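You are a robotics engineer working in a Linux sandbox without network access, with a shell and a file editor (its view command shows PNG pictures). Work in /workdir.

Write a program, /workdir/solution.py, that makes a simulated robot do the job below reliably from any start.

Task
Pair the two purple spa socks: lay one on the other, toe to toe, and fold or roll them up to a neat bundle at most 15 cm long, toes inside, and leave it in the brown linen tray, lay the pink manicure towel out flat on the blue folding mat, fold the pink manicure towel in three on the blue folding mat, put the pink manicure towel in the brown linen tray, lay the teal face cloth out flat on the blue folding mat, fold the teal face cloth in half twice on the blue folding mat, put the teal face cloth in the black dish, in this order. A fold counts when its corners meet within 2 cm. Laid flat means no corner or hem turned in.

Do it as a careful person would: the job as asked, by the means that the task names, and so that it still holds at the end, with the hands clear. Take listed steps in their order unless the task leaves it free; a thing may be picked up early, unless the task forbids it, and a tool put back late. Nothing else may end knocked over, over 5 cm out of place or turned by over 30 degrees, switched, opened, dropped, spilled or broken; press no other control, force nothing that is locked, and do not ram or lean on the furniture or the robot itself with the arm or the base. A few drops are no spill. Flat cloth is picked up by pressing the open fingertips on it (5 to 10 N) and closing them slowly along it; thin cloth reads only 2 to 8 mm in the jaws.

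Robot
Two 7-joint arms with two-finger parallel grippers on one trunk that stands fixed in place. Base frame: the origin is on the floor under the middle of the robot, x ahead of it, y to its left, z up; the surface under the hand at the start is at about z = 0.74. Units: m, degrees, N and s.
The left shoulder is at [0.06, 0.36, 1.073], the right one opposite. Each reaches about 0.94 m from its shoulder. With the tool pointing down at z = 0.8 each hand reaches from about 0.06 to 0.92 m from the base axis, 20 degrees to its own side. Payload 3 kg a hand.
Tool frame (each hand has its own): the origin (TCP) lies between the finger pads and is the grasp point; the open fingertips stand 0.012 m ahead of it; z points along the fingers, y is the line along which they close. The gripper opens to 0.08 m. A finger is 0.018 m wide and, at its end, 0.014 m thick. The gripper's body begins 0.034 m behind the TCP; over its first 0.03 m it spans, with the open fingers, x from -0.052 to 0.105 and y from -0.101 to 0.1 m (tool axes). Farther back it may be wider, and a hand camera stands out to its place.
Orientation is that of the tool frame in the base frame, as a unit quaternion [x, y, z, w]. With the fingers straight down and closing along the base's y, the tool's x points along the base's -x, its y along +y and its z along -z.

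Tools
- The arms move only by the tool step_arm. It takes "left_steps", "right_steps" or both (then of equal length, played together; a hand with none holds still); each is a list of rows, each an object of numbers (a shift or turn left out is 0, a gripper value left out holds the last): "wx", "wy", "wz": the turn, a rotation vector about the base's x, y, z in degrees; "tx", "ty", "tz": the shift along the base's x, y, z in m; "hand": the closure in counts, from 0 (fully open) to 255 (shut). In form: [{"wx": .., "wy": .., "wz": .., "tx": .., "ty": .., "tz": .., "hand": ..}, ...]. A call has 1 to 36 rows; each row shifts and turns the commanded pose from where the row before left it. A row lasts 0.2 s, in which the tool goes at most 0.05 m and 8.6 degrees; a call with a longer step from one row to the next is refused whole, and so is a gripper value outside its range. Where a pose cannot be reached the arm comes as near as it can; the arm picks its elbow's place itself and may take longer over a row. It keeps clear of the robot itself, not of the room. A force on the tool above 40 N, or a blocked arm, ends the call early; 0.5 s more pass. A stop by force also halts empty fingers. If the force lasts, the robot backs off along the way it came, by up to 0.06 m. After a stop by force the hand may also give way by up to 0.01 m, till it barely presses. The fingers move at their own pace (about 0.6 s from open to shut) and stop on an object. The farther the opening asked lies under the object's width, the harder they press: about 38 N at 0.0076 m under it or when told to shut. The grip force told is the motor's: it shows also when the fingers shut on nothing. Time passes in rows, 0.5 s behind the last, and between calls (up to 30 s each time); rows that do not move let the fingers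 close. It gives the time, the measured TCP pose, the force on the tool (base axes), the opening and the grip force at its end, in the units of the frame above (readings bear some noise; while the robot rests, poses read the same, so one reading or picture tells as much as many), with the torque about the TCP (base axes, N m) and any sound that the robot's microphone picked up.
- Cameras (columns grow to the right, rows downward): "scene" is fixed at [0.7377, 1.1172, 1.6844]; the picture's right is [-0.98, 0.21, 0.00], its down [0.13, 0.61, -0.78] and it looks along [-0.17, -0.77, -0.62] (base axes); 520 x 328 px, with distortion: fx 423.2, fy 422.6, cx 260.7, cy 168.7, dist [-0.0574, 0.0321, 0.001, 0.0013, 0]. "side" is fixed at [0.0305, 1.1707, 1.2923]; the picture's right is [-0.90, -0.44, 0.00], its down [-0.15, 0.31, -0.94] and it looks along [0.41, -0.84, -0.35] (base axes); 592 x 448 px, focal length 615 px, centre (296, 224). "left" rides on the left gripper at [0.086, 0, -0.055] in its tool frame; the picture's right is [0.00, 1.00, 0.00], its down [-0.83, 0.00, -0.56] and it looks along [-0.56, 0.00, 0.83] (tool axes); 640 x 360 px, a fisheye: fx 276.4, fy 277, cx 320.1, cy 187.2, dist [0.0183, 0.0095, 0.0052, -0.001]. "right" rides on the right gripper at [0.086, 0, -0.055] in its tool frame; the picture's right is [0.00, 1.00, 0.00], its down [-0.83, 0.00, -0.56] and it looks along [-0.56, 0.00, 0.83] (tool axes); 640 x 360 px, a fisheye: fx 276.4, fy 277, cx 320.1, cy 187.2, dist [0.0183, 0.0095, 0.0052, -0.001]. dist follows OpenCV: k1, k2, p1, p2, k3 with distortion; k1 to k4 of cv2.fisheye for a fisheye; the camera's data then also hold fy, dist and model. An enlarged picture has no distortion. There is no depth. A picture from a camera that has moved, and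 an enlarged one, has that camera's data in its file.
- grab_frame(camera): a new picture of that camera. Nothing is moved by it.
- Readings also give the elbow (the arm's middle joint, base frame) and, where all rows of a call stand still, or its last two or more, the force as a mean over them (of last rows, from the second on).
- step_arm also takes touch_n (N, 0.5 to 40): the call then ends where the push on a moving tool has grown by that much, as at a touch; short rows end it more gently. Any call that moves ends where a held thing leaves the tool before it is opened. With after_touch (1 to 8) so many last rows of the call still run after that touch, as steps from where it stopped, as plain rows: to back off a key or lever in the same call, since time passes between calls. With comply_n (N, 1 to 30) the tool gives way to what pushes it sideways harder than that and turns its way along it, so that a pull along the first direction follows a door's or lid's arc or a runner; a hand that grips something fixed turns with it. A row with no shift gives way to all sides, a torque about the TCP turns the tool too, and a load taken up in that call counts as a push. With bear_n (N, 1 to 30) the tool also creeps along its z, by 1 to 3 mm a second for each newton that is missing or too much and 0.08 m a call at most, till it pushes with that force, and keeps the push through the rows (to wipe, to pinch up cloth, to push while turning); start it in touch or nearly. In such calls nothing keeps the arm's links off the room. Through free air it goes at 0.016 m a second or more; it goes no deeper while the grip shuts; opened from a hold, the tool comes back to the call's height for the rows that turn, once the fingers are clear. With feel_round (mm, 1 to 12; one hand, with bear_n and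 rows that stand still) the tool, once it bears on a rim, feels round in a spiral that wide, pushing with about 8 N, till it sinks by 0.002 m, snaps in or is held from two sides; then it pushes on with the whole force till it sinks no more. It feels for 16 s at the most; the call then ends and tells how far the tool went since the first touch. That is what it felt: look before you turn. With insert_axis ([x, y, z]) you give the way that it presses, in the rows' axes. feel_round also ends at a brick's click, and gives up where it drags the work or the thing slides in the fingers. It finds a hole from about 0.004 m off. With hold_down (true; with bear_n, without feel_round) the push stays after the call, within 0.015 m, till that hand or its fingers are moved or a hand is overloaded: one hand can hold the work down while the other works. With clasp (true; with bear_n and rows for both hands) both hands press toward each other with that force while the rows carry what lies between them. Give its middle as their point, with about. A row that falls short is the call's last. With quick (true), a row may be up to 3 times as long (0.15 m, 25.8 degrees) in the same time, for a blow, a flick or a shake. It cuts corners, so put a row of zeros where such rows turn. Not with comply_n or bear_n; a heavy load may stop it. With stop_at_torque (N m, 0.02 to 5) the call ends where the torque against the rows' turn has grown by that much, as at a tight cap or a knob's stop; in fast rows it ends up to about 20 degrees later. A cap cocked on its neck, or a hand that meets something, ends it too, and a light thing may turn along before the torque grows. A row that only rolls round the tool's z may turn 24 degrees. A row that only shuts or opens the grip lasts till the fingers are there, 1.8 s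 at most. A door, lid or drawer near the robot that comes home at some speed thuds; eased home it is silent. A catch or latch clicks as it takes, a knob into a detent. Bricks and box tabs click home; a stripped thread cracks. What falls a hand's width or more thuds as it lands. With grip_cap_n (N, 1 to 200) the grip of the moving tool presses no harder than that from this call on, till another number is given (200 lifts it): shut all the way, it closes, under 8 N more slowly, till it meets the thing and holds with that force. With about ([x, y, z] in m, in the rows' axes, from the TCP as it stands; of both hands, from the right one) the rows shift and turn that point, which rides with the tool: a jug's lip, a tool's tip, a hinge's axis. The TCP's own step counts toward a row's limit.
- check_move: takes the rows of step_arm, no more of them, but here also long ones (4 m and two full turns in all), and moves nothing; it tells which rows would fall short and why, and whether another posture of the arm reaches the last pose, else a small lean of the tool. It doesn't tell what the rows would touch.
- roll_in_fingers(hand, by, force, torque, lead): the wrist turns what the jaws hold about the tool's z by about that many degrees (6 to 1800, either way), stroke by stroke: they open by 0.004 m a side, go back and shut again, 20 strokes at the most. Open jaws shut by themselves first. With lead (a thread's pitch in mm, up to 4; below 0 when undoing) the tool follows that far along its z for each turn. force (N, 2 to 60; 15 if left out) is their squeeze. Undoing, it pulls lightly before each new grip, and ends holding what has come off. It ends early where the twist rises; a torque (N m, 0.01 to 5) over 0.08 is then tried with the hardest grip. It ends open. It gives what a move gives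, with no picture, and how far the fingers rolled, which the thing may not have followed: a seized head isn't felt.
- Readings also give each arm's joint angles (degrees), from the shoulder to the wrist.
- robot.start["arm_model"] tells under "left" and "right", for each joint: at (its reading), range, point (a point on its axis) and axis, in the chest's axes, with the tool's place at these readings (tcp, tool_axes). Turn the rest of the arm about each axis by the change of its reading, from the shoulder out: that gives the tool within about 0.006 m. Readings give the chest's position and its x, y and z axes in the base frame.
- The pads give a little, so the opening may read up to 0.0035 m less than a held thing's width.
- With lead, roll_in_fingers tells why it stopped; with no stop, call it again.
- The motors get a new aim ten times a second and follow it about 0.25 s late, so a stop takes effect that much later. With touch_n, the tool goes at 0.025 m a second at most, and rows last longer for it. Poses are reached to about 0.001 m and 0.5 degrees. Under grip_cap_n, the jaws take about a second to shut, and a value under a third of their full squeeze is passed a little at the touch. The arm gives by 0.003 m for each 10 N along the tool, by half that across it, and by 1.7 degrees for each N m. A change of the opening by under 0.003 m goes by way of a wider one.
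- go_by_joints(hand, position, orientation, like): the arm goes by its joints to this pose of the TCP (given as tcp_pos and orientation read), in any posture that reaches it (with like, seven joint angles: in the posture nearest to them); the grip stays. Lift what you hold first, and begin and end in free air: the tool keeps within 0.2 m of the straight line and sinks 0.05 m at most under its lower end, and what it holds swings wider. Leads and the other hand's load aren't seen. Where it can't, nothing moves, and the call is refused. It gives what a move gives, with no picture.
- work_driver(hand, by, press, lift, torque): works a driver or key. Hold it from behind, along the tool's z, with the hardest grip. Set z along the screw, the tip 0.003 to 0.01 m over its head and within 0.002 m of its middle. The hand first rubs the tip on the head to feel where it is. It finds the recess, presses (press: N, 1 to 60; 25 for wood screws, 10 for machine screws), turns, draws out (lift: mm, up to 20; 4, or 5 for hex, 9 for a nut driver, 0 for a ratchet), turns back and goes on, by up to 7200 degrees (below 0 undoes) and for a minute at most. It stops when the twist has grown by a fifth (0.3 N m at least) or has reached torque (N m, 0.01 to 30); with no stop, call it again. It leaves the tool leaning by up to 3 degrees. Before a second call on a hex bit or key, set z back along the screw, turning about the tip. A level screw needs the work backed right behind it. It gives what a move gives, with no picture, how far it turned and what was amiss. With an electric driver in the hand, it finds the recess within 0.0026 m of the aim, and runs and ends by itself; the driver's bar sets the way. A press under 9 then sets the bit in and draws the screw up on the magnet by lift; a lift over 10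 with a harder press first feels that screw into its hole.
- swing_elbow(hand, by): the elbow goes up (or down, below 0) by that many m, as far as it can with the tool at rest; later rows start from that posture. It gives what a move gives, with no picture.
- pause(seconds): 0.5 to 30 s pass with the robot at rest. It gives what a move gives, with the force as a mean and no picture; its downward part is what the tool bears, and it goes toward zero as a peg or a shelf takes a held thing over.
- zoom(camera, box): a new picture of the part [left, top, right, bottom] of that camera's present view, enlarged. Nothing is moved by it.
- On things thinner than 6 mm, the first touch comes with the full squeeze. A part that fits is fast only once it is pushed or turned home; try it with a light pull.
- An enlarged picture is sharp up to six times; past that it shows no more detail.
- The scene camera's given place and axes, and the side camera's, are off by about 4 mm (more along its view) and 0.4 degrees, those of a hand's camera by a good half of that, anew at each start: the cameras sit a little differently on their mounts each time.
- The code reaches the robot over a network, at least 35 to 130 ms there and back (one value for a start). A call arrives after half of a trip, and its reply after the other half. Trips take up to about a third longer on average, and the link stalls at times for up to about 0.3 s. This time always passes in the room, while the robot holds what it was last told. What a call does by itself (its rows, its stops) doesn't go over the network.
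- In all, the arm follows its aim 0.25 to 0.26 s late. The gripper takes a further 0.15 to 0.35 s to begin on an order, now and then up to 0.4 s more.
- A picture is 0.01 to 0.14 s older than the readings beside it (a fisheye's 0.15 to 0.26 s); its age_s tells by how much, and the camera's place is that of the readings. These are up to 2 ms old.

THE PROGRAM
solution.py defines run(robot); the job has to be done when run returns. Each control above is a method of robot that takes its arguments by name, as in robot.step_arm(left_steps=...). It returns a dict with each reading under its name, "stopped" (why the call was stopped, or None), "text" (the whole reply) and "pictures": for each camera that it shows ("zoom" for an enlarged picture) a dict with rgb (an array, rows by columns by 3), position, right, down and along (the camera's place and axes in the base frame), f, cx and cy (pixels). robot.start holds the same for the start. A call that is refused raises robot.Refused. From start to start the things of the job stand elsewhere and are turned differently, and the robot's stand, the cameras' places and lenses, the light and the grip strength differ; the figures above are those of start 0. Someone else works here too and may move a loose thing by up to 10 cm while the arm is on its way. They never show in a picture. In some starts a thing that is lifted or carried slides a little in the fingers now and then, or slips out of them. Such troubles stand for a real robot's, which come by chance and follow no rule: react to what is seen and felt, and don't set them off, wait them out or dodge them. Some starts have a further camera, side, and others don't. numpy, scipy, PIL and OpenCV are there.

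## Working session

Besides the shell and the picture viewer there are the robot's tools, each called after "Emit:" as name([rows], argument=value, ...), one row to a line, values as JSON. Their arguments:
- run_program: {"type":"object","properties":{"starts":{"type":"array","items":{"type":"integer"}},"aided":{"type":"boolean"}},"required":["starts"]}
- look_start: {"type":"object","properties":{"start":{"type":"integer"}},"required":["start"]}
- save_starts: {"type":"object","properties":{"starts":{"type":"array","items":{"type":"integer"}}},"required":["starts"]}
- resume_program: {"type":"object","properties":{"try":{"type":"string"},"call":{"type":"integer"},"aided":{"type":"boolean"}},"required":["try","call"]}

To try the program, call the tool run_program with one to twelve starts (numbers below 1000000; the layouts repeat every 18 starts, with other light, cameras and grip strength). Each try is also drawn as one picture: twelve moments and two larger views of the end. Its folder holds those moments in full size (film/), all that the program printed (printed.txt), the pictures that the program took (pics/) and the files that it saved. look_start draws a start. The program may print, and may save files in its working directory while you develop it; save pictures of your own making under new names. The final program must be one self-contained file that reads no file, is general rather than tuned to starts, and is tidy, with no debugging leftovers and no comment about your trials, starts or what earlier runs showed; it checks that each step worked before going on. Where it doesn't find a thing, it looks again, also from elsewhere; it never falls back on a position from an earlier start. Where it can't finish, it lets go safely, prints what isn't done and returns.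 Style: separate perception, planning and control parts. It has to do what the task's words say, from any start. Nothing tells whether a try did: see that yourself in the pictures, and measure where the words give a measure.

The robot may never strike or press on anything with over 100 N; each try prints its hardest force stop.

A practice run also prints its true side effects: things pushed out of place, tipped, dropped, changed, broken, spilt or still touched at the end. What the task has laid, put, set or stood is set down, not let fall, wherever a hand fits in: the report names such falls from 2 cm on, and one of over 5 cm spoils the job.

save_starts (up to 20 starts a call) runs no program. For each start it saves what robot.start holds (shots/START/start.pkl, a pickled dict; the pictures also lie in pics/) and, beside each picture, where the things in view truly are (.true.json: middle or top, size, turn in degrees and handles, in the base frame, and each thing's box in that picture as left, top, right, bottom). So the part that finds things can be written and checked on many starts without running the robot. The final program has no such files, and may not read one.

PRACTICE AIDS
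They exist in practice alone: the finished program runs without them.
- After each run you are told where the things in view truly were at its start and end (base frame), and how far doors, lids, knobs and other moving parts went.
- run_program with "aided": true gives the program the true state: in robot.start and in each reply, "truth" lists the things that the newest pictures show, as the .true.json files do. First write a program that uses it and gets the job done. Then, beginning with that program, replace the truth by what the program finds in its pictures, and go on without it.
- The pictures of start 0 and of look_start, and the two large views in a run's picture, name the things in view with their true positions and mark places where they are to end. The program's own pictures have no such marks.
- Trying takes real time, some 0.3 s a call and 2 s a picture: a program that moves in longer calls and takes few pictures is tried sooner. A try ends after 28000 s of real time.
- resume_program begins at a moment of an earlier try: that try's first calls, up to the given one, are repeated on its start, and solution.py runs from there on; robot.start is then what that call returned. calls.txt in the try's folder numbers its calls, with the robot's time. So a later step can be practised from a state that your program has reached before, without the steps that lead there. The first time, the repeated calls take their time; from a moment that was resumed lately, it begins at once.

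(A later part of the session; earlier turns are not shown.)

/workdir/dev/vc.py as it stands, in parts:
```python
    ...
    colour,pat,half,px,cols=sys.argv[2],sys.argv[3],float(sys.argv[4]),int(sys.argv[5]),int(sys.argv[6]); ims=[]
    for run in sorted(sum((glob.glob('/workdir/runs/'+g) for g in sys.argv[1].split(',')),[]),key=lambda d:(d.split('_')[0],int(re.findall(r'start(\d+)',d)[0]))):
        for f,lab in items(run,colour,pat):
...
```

View /workdir/v/a.png

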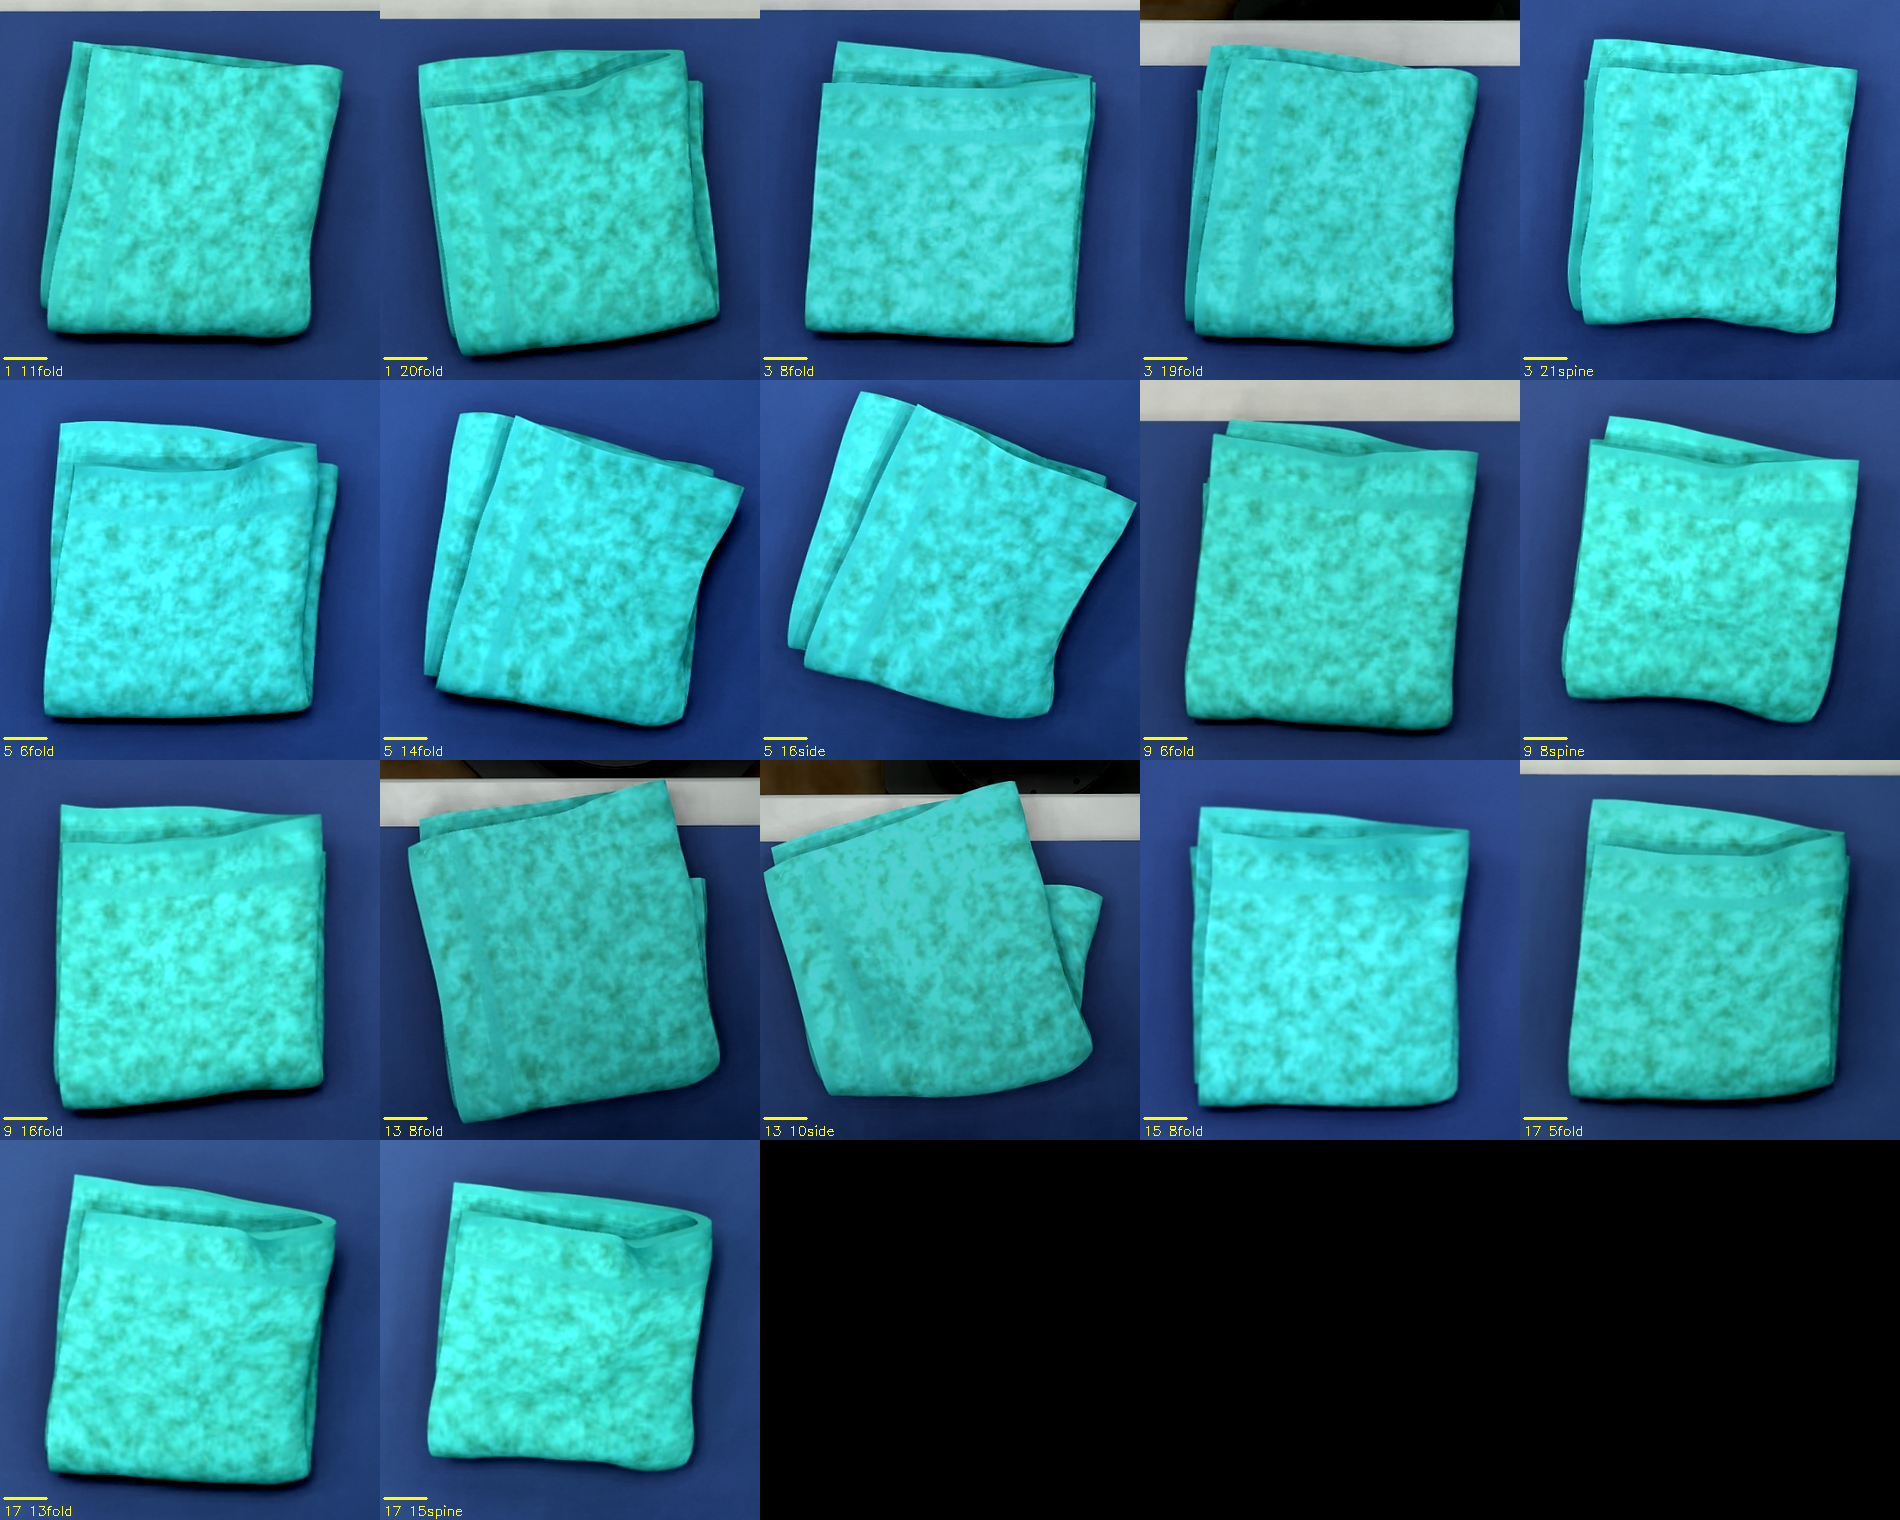

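```bash
cd /workdir; python3 dev/rows.py 236 '014_start1,014_start3,014_start7,014_start13,014_start15' 'look|unfurl|spread|pluck|stroke' 8
```

```text
(1800, 1888, 3)
```

View /workdir/v/a.png

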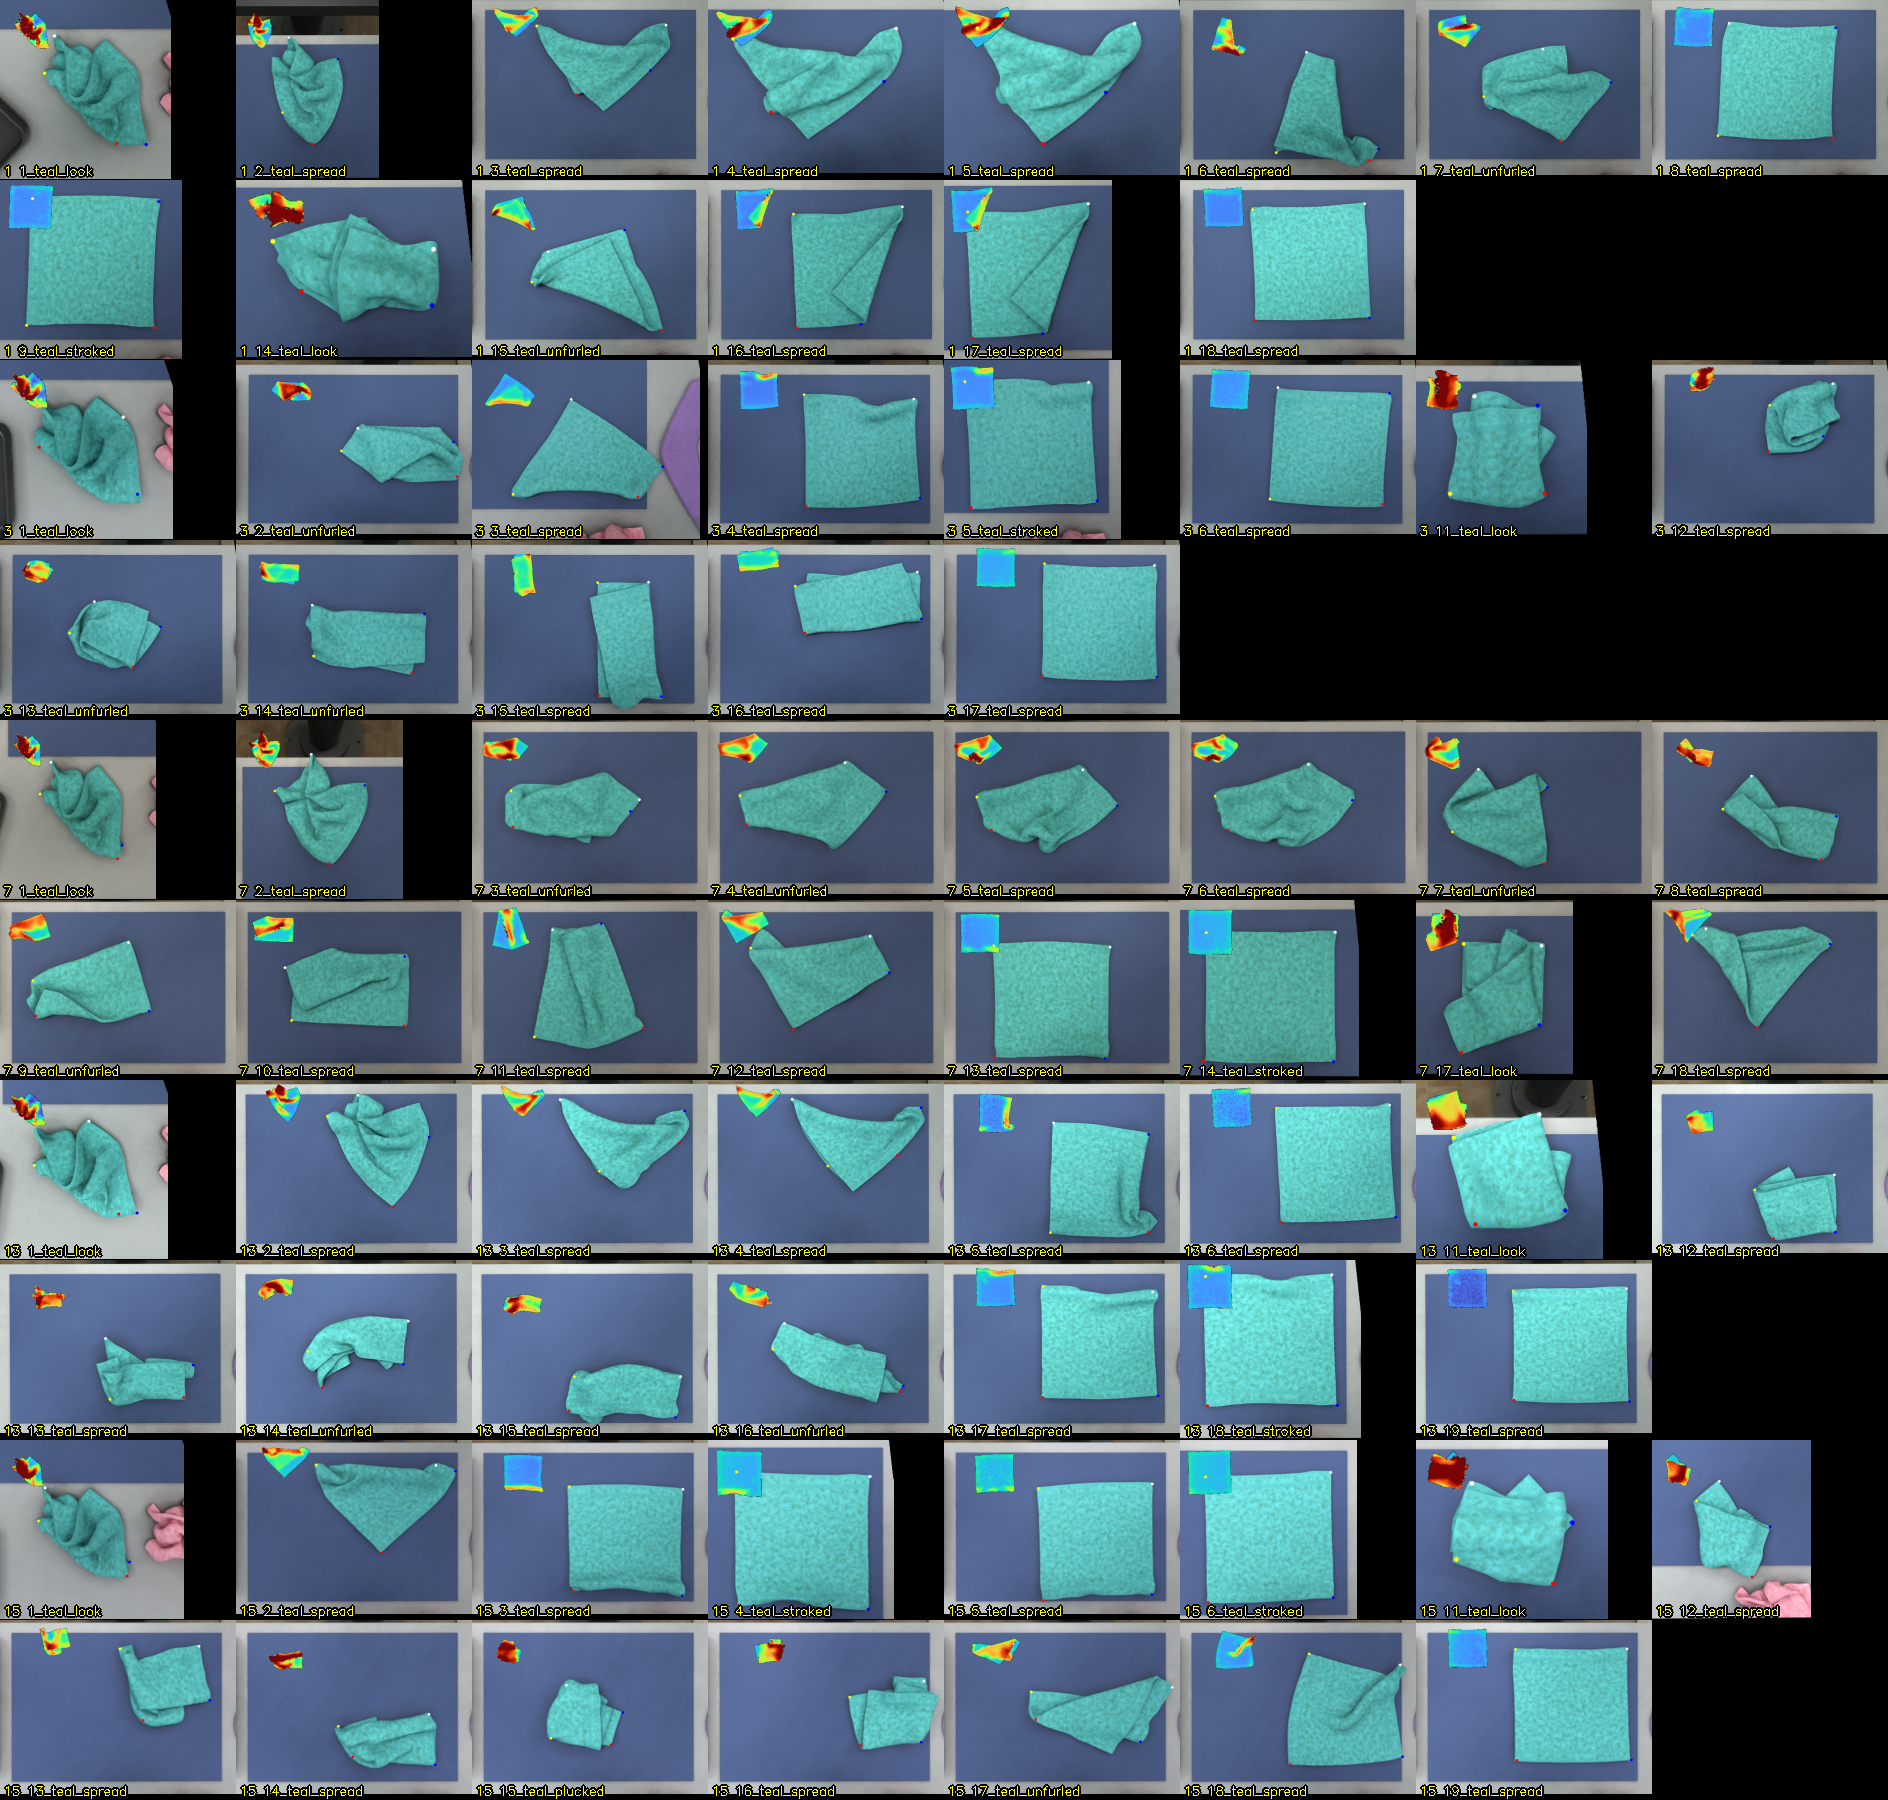

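```bash
cd /workdir/runs; grep -v "TRUE\|elbow\| now " 014_start7/log.txt | cut -c1-200 | head -90
```

```text
[10|18s] offset left -0.003149839665413757 [0.477 0.021] 0.471 0.333
[14|26s] cut off
[18|35s] pic 1 teal_look
[18|35s] flat? 0.344 [0.169 0.078 0.183 0.314] stray 0.0401 ridge 0.0371 base 0.7561 [0, 9, 43, 95, 0, 0, 4, 0]
[32|77s] pinch {'left': (0.757, 0.0049, 23.1, 6.6), 'right': (0.7623, 0.0129, 33.2, 8.9)}
[38|108s] laying 0.141 -90 [-1. -0.]
[55|159s] cut off
[59|170s] pic 2 teal_spread
[59|170s] flat? 0.520 [0.235 0.18  0.122 0.236] stray 0.0296 ridge 0.0294 base 0.7568 [0, 0, 31, 3]
[71|198s] pinch {'left': (0.7608, 0.0067, 28.3, 5.6)}
[88|256s] pic 3 teal_unfurled
[88|256s] flat? 0.491 [0.246 0.145 0.312 0.111] stray 0.0287 ridge 0.0220 base 0.7588 [93, 9, 4]
[88|257s] check left hand would fall short: row 6 (row 6: the arm would meet the other arm; short by 0.058 m and 0.0 degrees; another posture of the arm reaches the l 6
[88|257s] no option [ 0.5109 -0.013 ] [0.4391 0.089 ]
[99|277s] pinch {'left': (0.759, 0.005, 23.9, 6.2)}
[117|335s] pic 4 teal_unfurled
[117|335s] flat? 0.572 [0.17  0.169 0.386 0.218] stray 0.0433 ridge 0.0215 base 0.7562 [85, 16, 18, 9, 7]
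[133|373s] pinch {'left': (0.7606, 0.0025, 35.7, 7.8), 'right': (0.7656, 0.0049, 36.0, 6.0)}
[137|389s] lag {'left': array([-0.052,  0.016, -0.089]), 'right': array([-0.007,  0.041, -0.078])} {'left': (array([  0.5 ,   0.09,   0.94, -73.51,   6.05,   0.  ]), 0.413), 'right': (array([  0.54,  
[152|428s] pic 5 teal_spread
[152|428s] flat? 0.558 [0.243 0.15  0.279 0.174] stray 0.0229 ridge 0.0336 base 0.7532 [87, 18, 7, 4]
[167|464s] pinch {'left': (0.7604, 0.003, 36.1, 7.1), 'right': (0.7632, 0.0065, 28.1, 7.4)}
[169|473s] lag {'left': array([-0.015,  0.029, -0.098]), 'right': array([-0.054,  0.048, -0.11 ])} {'left': (array([   0.51,    0.07,    0.94, -104.31,   16.71,    0.  ]), 0.438), 'right': (array([ 0.
[185|514s] pic 6 teal_spread
[185|514s] flat? 0.575 [0.258 0.161 0.282 0.162] stray 0.0325 ridge 0.0298 base 0.7539 [20, 12, 7, 0]
[196|542s] pinch {'left': (0.7638, 0.0086, 35.4, 8.6)}
[212|602s] pic 7 teal_unfurled
[212|602s] flat? 0.519 [0.209 0.184 0.127 0.257] stray 0.0241 ridge 0.0233 base 0.7583 [23, 84, 59, 10, 1]
[219|612s] displacement teal [0.018 0.   ] gain 43.3
[228|641s] pinch {'left': (0.7607, 0.0049, 36.0, 5.4), 'right': (0.7626, 0.0054, 6.2, 8.3)}
[232|656s] check left hand would fall short: row 2 (row 2: the arm would meet the other arm; short by 0.021 m and 14.0 degrees; another posture of the arm reaches the  6
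[232|657s] check left hand would fall short: row 5 (row 5: the arm would meet the other arm; short by 0.012 m and 2.0 degrees; another posture of the arm reaches the l 5
[232|659s] check left hand would fall short: row 2 (row 2: the arm would meet the other arm; short by 0.008 m and 4.0 degrees; no clear posture reaches the last pose f 9
[232|659s] laying 0.15 -147 [ 0. -1.]
[237|678s] lag {'left': array([ 0.109, -0.041, -0.04 ]), 'right': array([-0.064, -0.179, -0.038])} {'left': (array([ 0.41,  0.16,  1.  ,  0.  , 22.  ,  0.  ]), 0.27), 'right': (array([  0.56,   0.16, 
[240|688s] lag {'left': array([-0.   ,  0.001,  0.084]), 'right': array([0.001, 0.001, 0.087])} {'left': (array([   0.52,    0.12,    0.83, -101.21,    4.98,   -0.08]), 0.43), 'right': (array([ 0.49, 
[251|720s] pic 8 teal_spread
[251|720s] flat? 0.371 [0.112 0.238 0.093 0.257] stray 0.0224 ridge 0.0189 base 0.7660 [18, 27, 19, 2]
[262|751s] pinch {'left': (0.7647, 0.006, 23.7, 8.4)}
[280|808s] pic 9 teal_unfurled
[280|808s] flat? 0.509 [0.276 0.186 0.242 0.089] stray 0.0131 ridge 0.0181 base 0.7574 [57, 34, 12, 4, 4]
[294|847s] pinch {'left': (0.7606, 0.0066, 9.8, 7.2), 'right': (0.7636, 0.0049, 35.9, 6.7)}
[298|866s] check left hand would fall short: row 2 (row 2: the arm would meet the other arm; short by 0.024 m and 15.0 degrees; another posture of the arm reaches the  5
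[298|867s] laying 0.118 -133 [-0.  1.]
[319|923s] pic 10 teal_spread
[319|923s] flat? 0.616 [0.168 0.27  0.151 0.259] stray 0.0162 ridge 0.0242 base 0.7529 [90, 94, 50, 20]
[329|945s] pinch {'left': (0.7608, 0.0058, 29.4, 5.5), 'right': (0.7606, 0.0056, 24.6, 9.2)}
[333|962s] laying 0.091 -25 [-1. -0.]
[350|1007s] pic 11 teal_spread
[350|1007s] flat? 0.714 [0.252 0.27  0.121 0.267] stray 0.0217 ridge 0.0223 base 0.7495 [30, 29, 91, 80]
[362|1037s] pinch {'left': (0.7659, 0.0029, 35.7, 5.0), 'right': (0.7601, 0.0066, 6.5, 7.6)}
[366|1050s] laying 0.242 -40 [-1. -0.]
[383|1094s] pic 12 teal_spread
[383|1094s] flat? 0.590 [0.264 0.232 0.264 0.232] stray 1.0000 ridge 0.0198 base 0.7534 [47, 87, 84, 62]
[394|1121s] pinch {'left': (0.7595, 0.0068, 5.0, 7.8), 'right': (0.7599, 0.0078, 6.3, 6.9)}
[398|1136s] laying 0.228 -89 [1. 0.]
[415|1179s] pic 13 teal_spread
[415|1179s] flat? 0.970 [0.253 0.259 0.259 0.253] stray 0.0069 ridge 0.0101 base 0.7480 [90, 65, 51, 88]
[435|1217s] pic 14 teal_stroked
[435|1217s] flat? 1.005 [0.262 0.257 0.264 0.26 ] stray 0.0052 ridge 0.0039 base 0.7492 [86, 57, 94, 90]
[435|1217s] off place [-0.0031 -0.0027] 0.028168279670168606
[435|1217s] FLAT -4.0
[446|1241s] pinch {'left': (0.7609, 0.0045, 36.0, 11.8), 'right': (0.762, 0.0051, 22.2, 8.2)}
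[463|1296s] pic 15 teal_fold
[463|1296s] fold [ 0.015   0.0079 -0.0017 -0.0067] stray 0.0087 top 0.7590 0.7732
[472|1335s] pinch {'right': (0.7645, 0.0073, 31.4, 6.3)}
[482|1377s] pic 16 teal_fold
[482|1377s] fold [ 0.0478  0.0169 -0.0141  0.0551] stray 0.0183 top 0.7727 0.7940
[486|1389s] pic 17 teal_look
[486|1389s] flat? 0.344 [0.152 0.125 0.193 0.17 ] stray 0.0190 ridge 0.0315 base 0.7630 [70, 54, 14, 20, 8, 8, 0]
[486|1391s] check left hand would fall short: row 4 (row 4: the arm would meet the other arm; short by 0.008 m and 4.0 degrees; another posture of the arm reaches the l 5
[486|1391s] no option [ 0.402  -0.0097] [ 0.4002 -0.116 ]
[491|1402s] displacement teal [-0.015 -0.003] gain 21.2
[499|1442s] pinch {'left': (0.7637, 0.0042, 4.2, 5.4), 'right': (0.7652, 0.0074, 31.8, 10.8)}
[506|1479s] laying 0.244 -35 [-1. -0.]
[523|1548s] pic 18 teal_spread
[523|1548s] flat? 0.517 [0.257 0.251 0.257 0.251] stray 1.0000 ridge 0.0281 base 0.7518 [12, 10, 42]
[536|1594s] pinch {'left': (0.7601, 0.0057, 24.1, 10.0), 'right': (0.763, 0.0051, 24.8, 6.9)}
[541|1621s] laying 0.194 -71 [1. 0.]
[549|1661s] Traceback (most recent call last):
  File "solution.py", line 1810, in run
    if s in FACE: face_trial(arms,eyes,FACE.index(s))
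                  ~~~~~~~~~~^^^^^^^^^^^^^^^^^^^^^^^^^
  File "solution.py", line 1789, in face_trial
    o=t.lay_flat(); note('FLAT',skew)
  File "solution.py", line 1568, in lay_flat
    cloth = self.watch()
  File "solution.py", line 1803, in _watch
    if self.arms.state['clock']>540: raise RuntimeError('time cap')
                                     ^^^^^^^^^^^^^^^^^^^^^^^^^^^^^^
```

```bash
cd /workdir; python3 dev/rows.py 236 '014_start0,014_start2,014_start4,014_start12' '.' 8
```

```text
(2160, 1888, 3)
```

View /workdir/v/a.png

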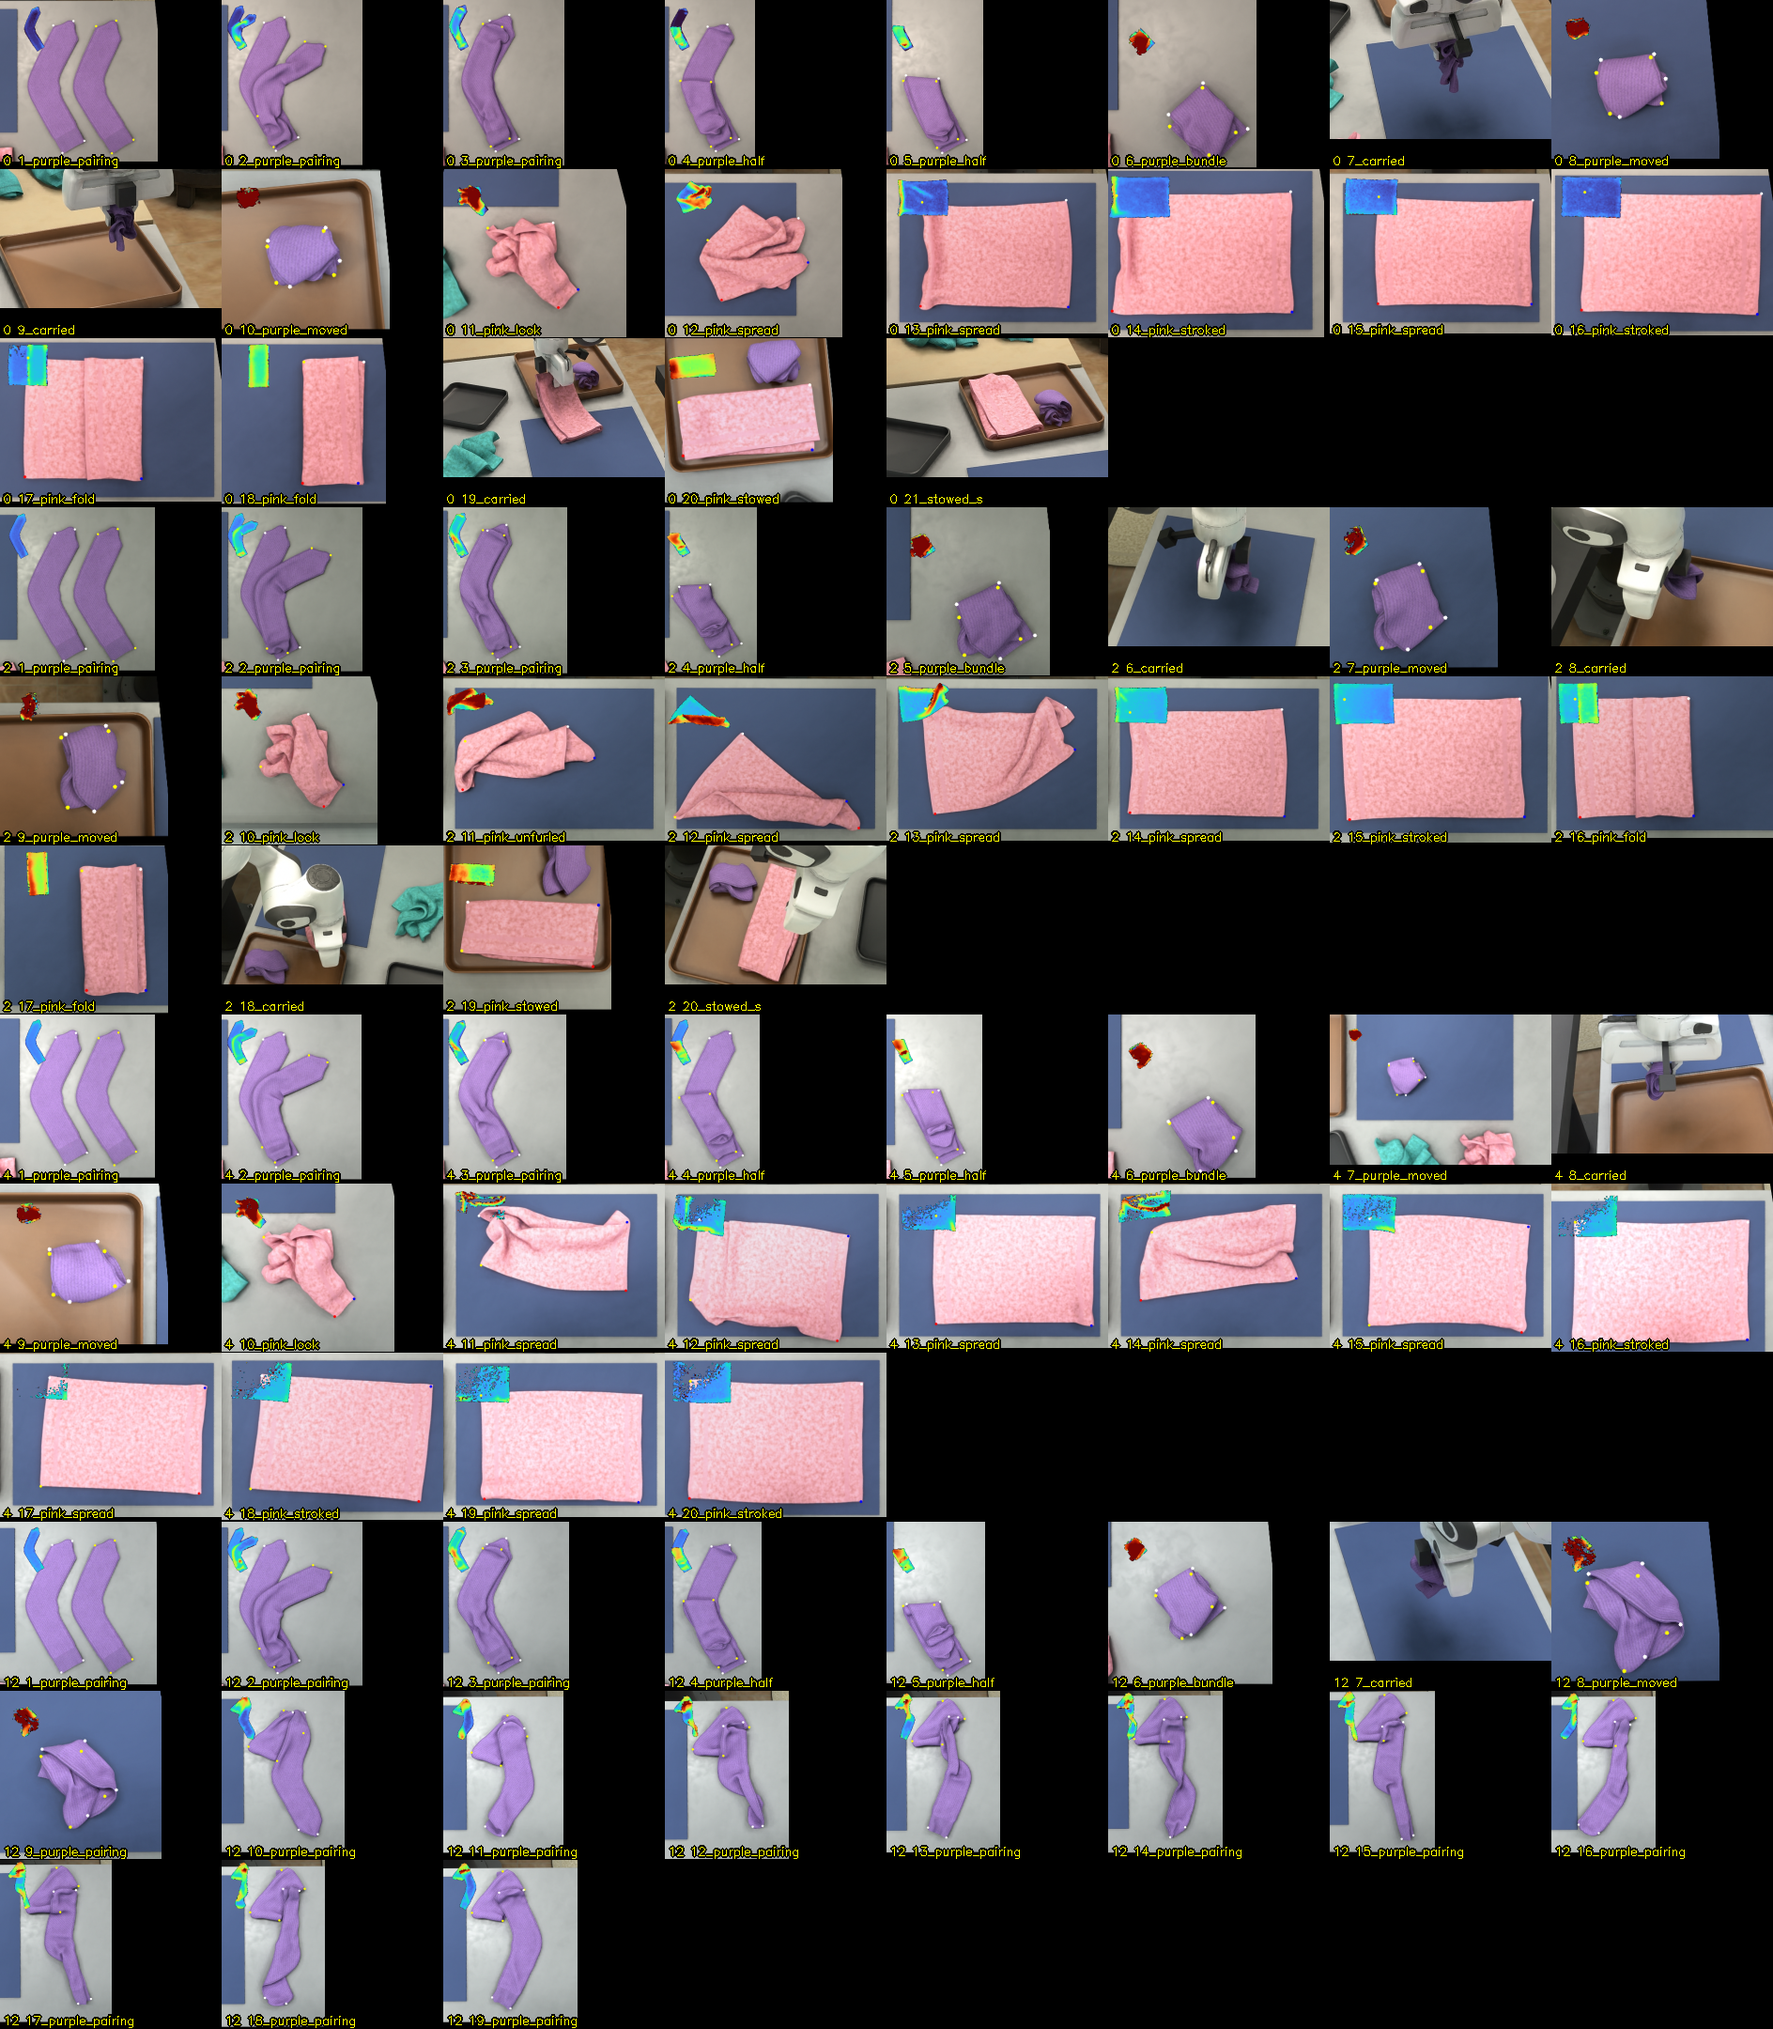

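```bash
cd /workdir/runs; for s in 0 2 4 12; do echo == $s; grep -v "TRUE\|elbow\| now \| pic \|cut off" 014_start$s/log.txt | sed 's/|[0-9]*s\]/]/; s/np.float64//g' | cut -c1-150 | grep -v "flat?\|laying\|'left'.*'right'" | head -48; done
```

```text
== 0
[8] offset left 0.008832560715529772 [ 0.4785 -0.0315] 0.474 0.336
[8] STEP pair the two purple spa socks
[14] socks [(0.028, 0.7421), (0.0279, 0.7427)] 2
[22] pinch {'left': (0.7542, 0.0039, 10.5, 7.1)}
[37] socks [(0.0384, 0.7454)] 0
[37] loose 0.0102025
[45] pinch {'left': (0.7541, 0.0036, 38.0, 6.4)}
[60] socks [(0.0293, 0.7496)] 1
[60] loose None
[60] STEP fold the socks up to a bundle
[69] pinch {'left': (0.7571, 0.004, 37.9, 5.5)}
[80] half 0.3381551763037766 0.14881800323697694 [-0.1098  0.1897]
[91] pinch {'left': (0.7544, 0.0055, 10.1, 5.6)}
[102] half 0.2159053442968015 0.09451194654542384 [-0.0168  0.195 ]
[112] pinch {'left': (0.76, 0.0084, 15.7, 7.1)}
[123] bundle 1 0.11299526441504101 0.10071556098844751 0.13570641144135004 0.7797002532482148 0.7930574673116207
[123] STEP put the bundle in the brown linen tray
[126] clearance -0.7352182762647289
[137] pinch {'left': (0.7603, 0.0191, 37.1, 6.5)}
[143] down 2.0 [0.5085 0.    ]
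[152] bundle 1 0.11062480199455585 0.09529391637020918 0.11567863085659831 0.787190928965807 0.7960286259632559
[155] clearance -0.37459208577964653
[166] pinch {'right': (0.764, 0.0179, 36.5, 7.0)}
[171] displacement brown [ 0.    -0.003] gain 3.0
[173] down 0.7 [ 0.3926 -0.441 ]
[183] bundle 1 0.11095359897834722 0.0947239480580326 0.11655591943734546 0.7961834018081427 0.8042630189687014
[185] clearance 0.05550317691258268
[185] STEP lay the pink manicure towel out flat
[356] off place [-0.0081 -0.0045] 0.0293708907006745
[356] STEP fold the pink manicure towel
[384] fold [ 0.0064 -0.0009  0.005   0.0025] stray 0.0036 top 0.7503 0.7576
[416] fold [ 0.0143 -0.0012  0.0061  0.0055] stray 0.0074 top 0.7574 0.7643
[416] STEP put the pink manicure towel in the brown linen tray
[420] clearance -0.39567630189340186
[432] pinch {'right': (0.7626, 0.0089, 31.8, 9.2)}
[436] displacement brown [-0.003  0.   ] gain 0.5
[449] stowed [-0.0018  0.0046  0.0072  0.0061] stray 0.0085
[451] clearance 0.010998054973882232
== 2
[10] offset left -0.003362654526203902 [0.4785 0.0165] 0.4740000000000001 0.336
[10] STEP pair the two purple spa socks
[15] socks [(0.0284, 0.7453), (0.0284, 0.7441)] 2
[24] pinch {'left': (0.7542, 0.0054, 6.7, 5.2)}
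[40] socks [(0.0407, 0.75)] 0
[40] loose 0.012118
[49] pinch {'left': (0.7541, 0.0037, 7.8, 8.2)}
[64] socks [(0.03, 0.7529)] 1
[64] loose None
[64] STEP fold the socks up to a bundle
[73] pinch {'left': (0.7572, 0.0044, 31.3, 5.4)}
[84] half 0.21848892896298333 0.10412190612651626 [-0.0199  0.1902]
[93] pinch {'left': (0.7607, 0.0073, 27.5, 5.6)}
[104] bundle 1 0.12060675325728724 0.11886232103389752 0.138963511091102 0.7834420689940453 0.7886743513196707
[104] STEP put the bundle in the brown linen tray
[107] clearance -0.6887424094799375
[118] pinch {'left': (0.7578, 0.0191, 31.1, 7.9)}
[125] down 0.4 [0.5085 0.    ]
[131] bundle 1 0.1252332147018258 0.1144090443641382 0.1439180131994387 0.7808403283357621 0.8059658227963374
[134] clearance -0.2829062387778271
[148] pinch {'right': (0.7567, 0.0149, 30.7, 6.1)}
[151] displacement brown [0.    0.003] gain 8.4
[154] down -0.8 [ 0.3867 -0.3353]
[161] bundle 1 0.1322455630827416 0.09964563173766185 0.13682676062164417 0.7880004395632132 0.7994910628318787
[164] clearance 0.0200611475224019
[164] STEP lay the pink manicure towel out flat
[177] no option [0.791  0.2742] [0.7823 0.1632]
[182] displacement pink [0.009 0.012] gain 16.1
[189] pinch {'left': (0.7695, 0.0143, 15.7, 5.7)}
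[331] off place [-0.0013  0.0083] 0.030444516108398073
[331] STEP fold the pink manicure towel
[357] fold [ 0.0072 -0.0004  0.0001  0.0007] stray 0.0037 top 0.7543 0.7607
[390] fold [0.0148 0.0032 0.0067 0.0038] stray 0.0035 top 0.7634 0.7749
[390] STEP put the pink manicure towel in the brown linen tray
[395] clearance -0.33214686250934033
[405] pinch {'right': (0.7647, 0.0084, 24.5, 5.6)}
[410] displacement brown [0.    0.006] gain 2.1
[422] stowed [-0.0183 -0.0012  0.0001  0.001 ] stray 0.0051
[425] clearance 0.004547991194117529
== 4
[8] offset left -0.003824674332848973 [ 0.429  -0.0345] 0.46799999999999997 0.3330000000000001
[8] STEP pair the two purple spa socks
[13] socks [(0.0287, 0.7473), (0.0285, 0.7463)] 2
[22] pinch {'left': (0.7542, 0.0033, 25.4, 6.8)}
[38] socks [(0.0402, 0.7504)] 0
[38] loose 0.0110315
[46] pinch {'left': (0.7542, 0.0026, 31.0, 4.9)}
[58] lag {'left': array([ 0.   ,  0.001, -0.016])} {'left': (array([ 0.31,  0.35,  0.82, 63.76, -5.9 , 20.99]), 0.249)}
[60] check left hand would fall short: row 1, 2, 3, 4 (row 1: joint 5, 6 at its end (1 is at the shoulder); short by 0.091 m and 12.0 degrees; another
[62] lag {'left': array([-0.   ,  0.   , -0.065])} {'left': (array([ 0.31,  0.35,  0.87, 63.51, -8.07, 23.4 ]), 0.259)}
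[67] by joints left [23.8, -38.7, -35.0, 147.2, -22.9, 67.8, -25.9]
[72] socks [(0.0295, 0.7513)] 1
[72] loose None
[72] STEP fold the socks up to a bundle
[82] pinch {'left': (0.7584, 0.0032, 30.7, 8.4)}
[95] half 0.3632977451375678 0.15734270691182878 [-0.1179  0.1973]
[104] pinch {'left': (0.7569, 0.0017, 30.8, 3.0)}
[115] half 0.22189818622579796 0.0967765006608082 [-0.0277  0.186 ]
[125] pinch {'left': (0.7604, 0.0083, 27.1, 7.7)}
[135] bundle 1 0.11833686270663113 0.10642950925986867 0.1364160493238376 0.7795427097380162 0.7936130543023349
[135] STEP put the bundle in the brown linen tray
[137] clearance -0.7183945976241759
[148] pinch {'left': (0.7652, 0.0225, 28.9, 7.8)}
[155] lag {'left': array([ 0.1  ,  0.286, -0.002])} {'left': (array([  0.37,  -0.4 ,   0.89, -90.07,   9.72,   3.97]), 0.693)}
[159] lag {'left': array([0.001, 0.001, 0.011])} {'left': (array([  0.47,  -0.11,   0.78, -79.82,   2.4 ,   2.31]), 0.532)}
[175] bundle 1 0.1117504512639373 0.10871037567881026 0.12218341202486738 0.7889426420927048 0.7970461329817773
[180] clearance -0.25297125468679194
[192] pinch {'right': (0.765, 0.0199, 29.9, 7.3)}
[195] displacement brown [0.    0.003] gain 2.9
[198] down 3.2 [ 0.3495 -0.3885]
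[208] bundle 1 0.11626883760485367 0.09236991824853195 0.12620283753525469 0.7819836742635816 0.7910996327936649
[210] clearance 0.019359016158304237
[210] STEP lay the pink manicure towel out flat
[547] Traceback (most recent call last):
  File "solution.py", line 1815, in run
    for n,step in enumerate(t.steps()):
                  ~~~~~~~~~^^^^^^^^^^^
  File "solution.py", line 1553, in steps
    outline = self.lay_flat()
  File "solution.py", line 1568, in lay_flat
    cloth = self.watch()
  File "solution.py", line 1803, in _watch
    if self.arms.state['clock']>540: raise RuntimeError('time cap')
                                     ^^^^^^^^^^^^^^^^^^^^^^^^^^^^^^
RuntimeError: time cap

== 12
[8] offset left 0.00010088326165767311 [ 0.4275 -0.078 ] 0.477 0.3360000000000001
[8] STEP pair the two purple spa socks
[14] socks [(0.0287, 0.7474), (0.0287, 0.7475)] 2
[22] pinch {'left': (0.7544, 0.0035, 27.7, 4.5)}
[37] socks [(0.0412, 0.7489)] 0
[37] loose 0.011679499999999999
[47] pinch {'left': (0.7543, 0.0044, 9.0, 5.5)}
[62] socks [(0.031, 0.754)] 1
[62] loose None
[62] STEP fold the socks up to a bundle
[74] pinch {'left': (0.7575, 0.0038, 27.4, 7.1)}
[86] half 0.34907219932807615 0.1559772614013492 [-0.1143  0.1971]
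[98] pinch {'left': (0.756, 0.0043, 28.1, 5.5)}
[108] half 0.21578404936141574 0.09866187318304609 [-0.0069  0.2006]
[119] pinch {'left': (0.7604, 0.0092, 27.7, 4.6)}
[137] bundle 1 0.11434502153692327 0.11241352176032476 0.136111150567348 0.7823076452165842 0.7905965536206961
[137] STEP put the bundle in the brown linen tray
[140] clearance -0.7216373857946357
[153] pinch {'left': (0.7569, 0.0162, 28.3, 7.2)}
[160] down 0.1 [0.4575 0.    ]
[168] bundle 1 0.16909609947186746 0.1316185097862498 0.17576810588046712 0.782319249689579 0.8058304012581706
[171] STEP pair the two purple spa socks
[178] socks [(0.0159, 0.7817)] 0
[178] loose None
[178] lay out [ 0.4176 -0.0765] [-0.3417 -0.9398] [0.3475 0.2805] [-1. -0.] -70.02098994070609
[192] pinch {'left': (0.7635, 0.0076, 4.0, 6.9)}
[216] socks [(0.0329, 0.7492)] 0
[216] loose None
[216] lay out [0.6382 0.3574] [0.8963 0.4435] [0.3475 0.2805] [-1. -0.] 153.6721049788637
[226] pinch {'left': (0.7542, 0.0032, 28.3, 7.0)}
[248] socks [(0.0298, 0.7524)] 0
[248] loose None
[248] lay out [0.6115 0.2272] [ 0.857  -0.5153] [0.3475 0.2805] [-1. -0.] -148.9854974907737
[260] pinch {'left': (0.7576, 0.0057, 17.0, 6.7)}
[285] socks [(0.0243, 0.7582)] 0
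[285] loose None
[285] lay out [0.5726 0.3482] [0.9681 0.2505] [0.3475 0.2805] [-1. -0.] 165.4920303336282
[295] pinch {'left': (0.7571, 0.0034, 24.2, 6.3)}
[318] socks [(0.0275, 0.7538)] 0
[318] loose None
[318] lay out [0.6134 0.2417] [ 0.9426 -0.334 ] [0.3475 0.2805] [-1. -0.] -160.4867608844184
[326] pinch {'left': (0.7542, 0.0042, 17.3, 6.6)}
[352] socks [(0.0269, 0.7564)] 0
[352] loose None
[352] lay out [0.6275 0.2747] [ 0.9489 -0.3155] [0.3475 0.2805] [-1. -0.] -161.6102505027772
[362] pinch {'left': (0.7542, 0.0043, 25.7, 6.1)}
[384] socks [(0.0281, 0.7572)] 0
[384] loose None
```

```bash
cd /workdir/dev && cat > vflat.py <<'E'
import sys,glob,pickle,re,numpy as np,cv2
sys.path.insert(0,'/workdir'); import solution as S
from vc import crisp
ims=[]; px=int(sys.argv[2]); cols=int(sys.argv[3])
for run in sorted(sum((glob.glob('/workdir/runs/'+g) for g in sys.argv[1].split(',')),[]),key=lambda d:(d.split('_')[0],int(re.findall(r'start(\d+)',d)[0]))):
    L=open(run+'/log.txt').read().split('\n'); way=None
    for i,l in enumerate(L):
        m=re.search(r'laying (\S+) (\S+) \[(.*)\]',l)
        if m: way=(m.group(1),[float(v) for v in m.group(3).split()])
        m=re.search(r'pic (\d+) (pink|teal)_(spread|stroked)',l)
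        if m and 'flat?' in L[i+2]:
            f=L[i+2].split(); sh=float(f[2])
            if sh<0.86: continue
            im=cv2.imread(glob.glob(run+'/m%03d*'%int(m.group(1)))[0]); k=min(px/im.shape[1],0.76*px/im.shape[0]); im=cv2.resize(im,None,fx=k,fy=k,interpolation=cv2.INTER_AREA)
            o=np.zeros((int(px*0.76)+1,px,3),np.uint8); o[:im.shape[0],:im.shape[1]]=im
            r=re.search(r'stray (\S+) ridge (\S+)',L[i+2]); ok='off place' in L[i+3]
            cv2.putText(o,'%s %s %.2f s%.0f r%.0f %s'%(re.findall(r'start(\d+)',run)[0],m.group(1)+m.group(3)[:3],sh,1000*float(r.group(1)),1000*float(r.group(2)),'OK'*ok),(3,o.shape[0]-5),0,0.45,(0,255,255),1)
            if m.group(3)=='spread' and way: c=np.array([px//2,int(px*.38)]); cv2.arrowedLine(o,tuple(c),tuple(int(v) for v in c+30*np.array(way[1][::-1])),(0,0,0),2); cv2.putText(o,way[0],tuple(c+[5,-5]),0,0.4,(0,0,0),1)
            ims.append(o)
ims+=[ims[0]*0]*(-len(ims)%cols); a=np.vstack([np.hstack(ims[i:i+cols]) for i in range(0,len(ims),cols)]); cv2.imwrite('/workdir/v/a.png',a); print(a.shape)
E
python3 vflat.py '014*' 270 7; sed -n '/^4[6-9]\./,/^7[0-9]\./p' ../runs/014_start4/trace.txt | cut -c1-130 | head -14
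```

```text
(1236, 1890, 3)
```

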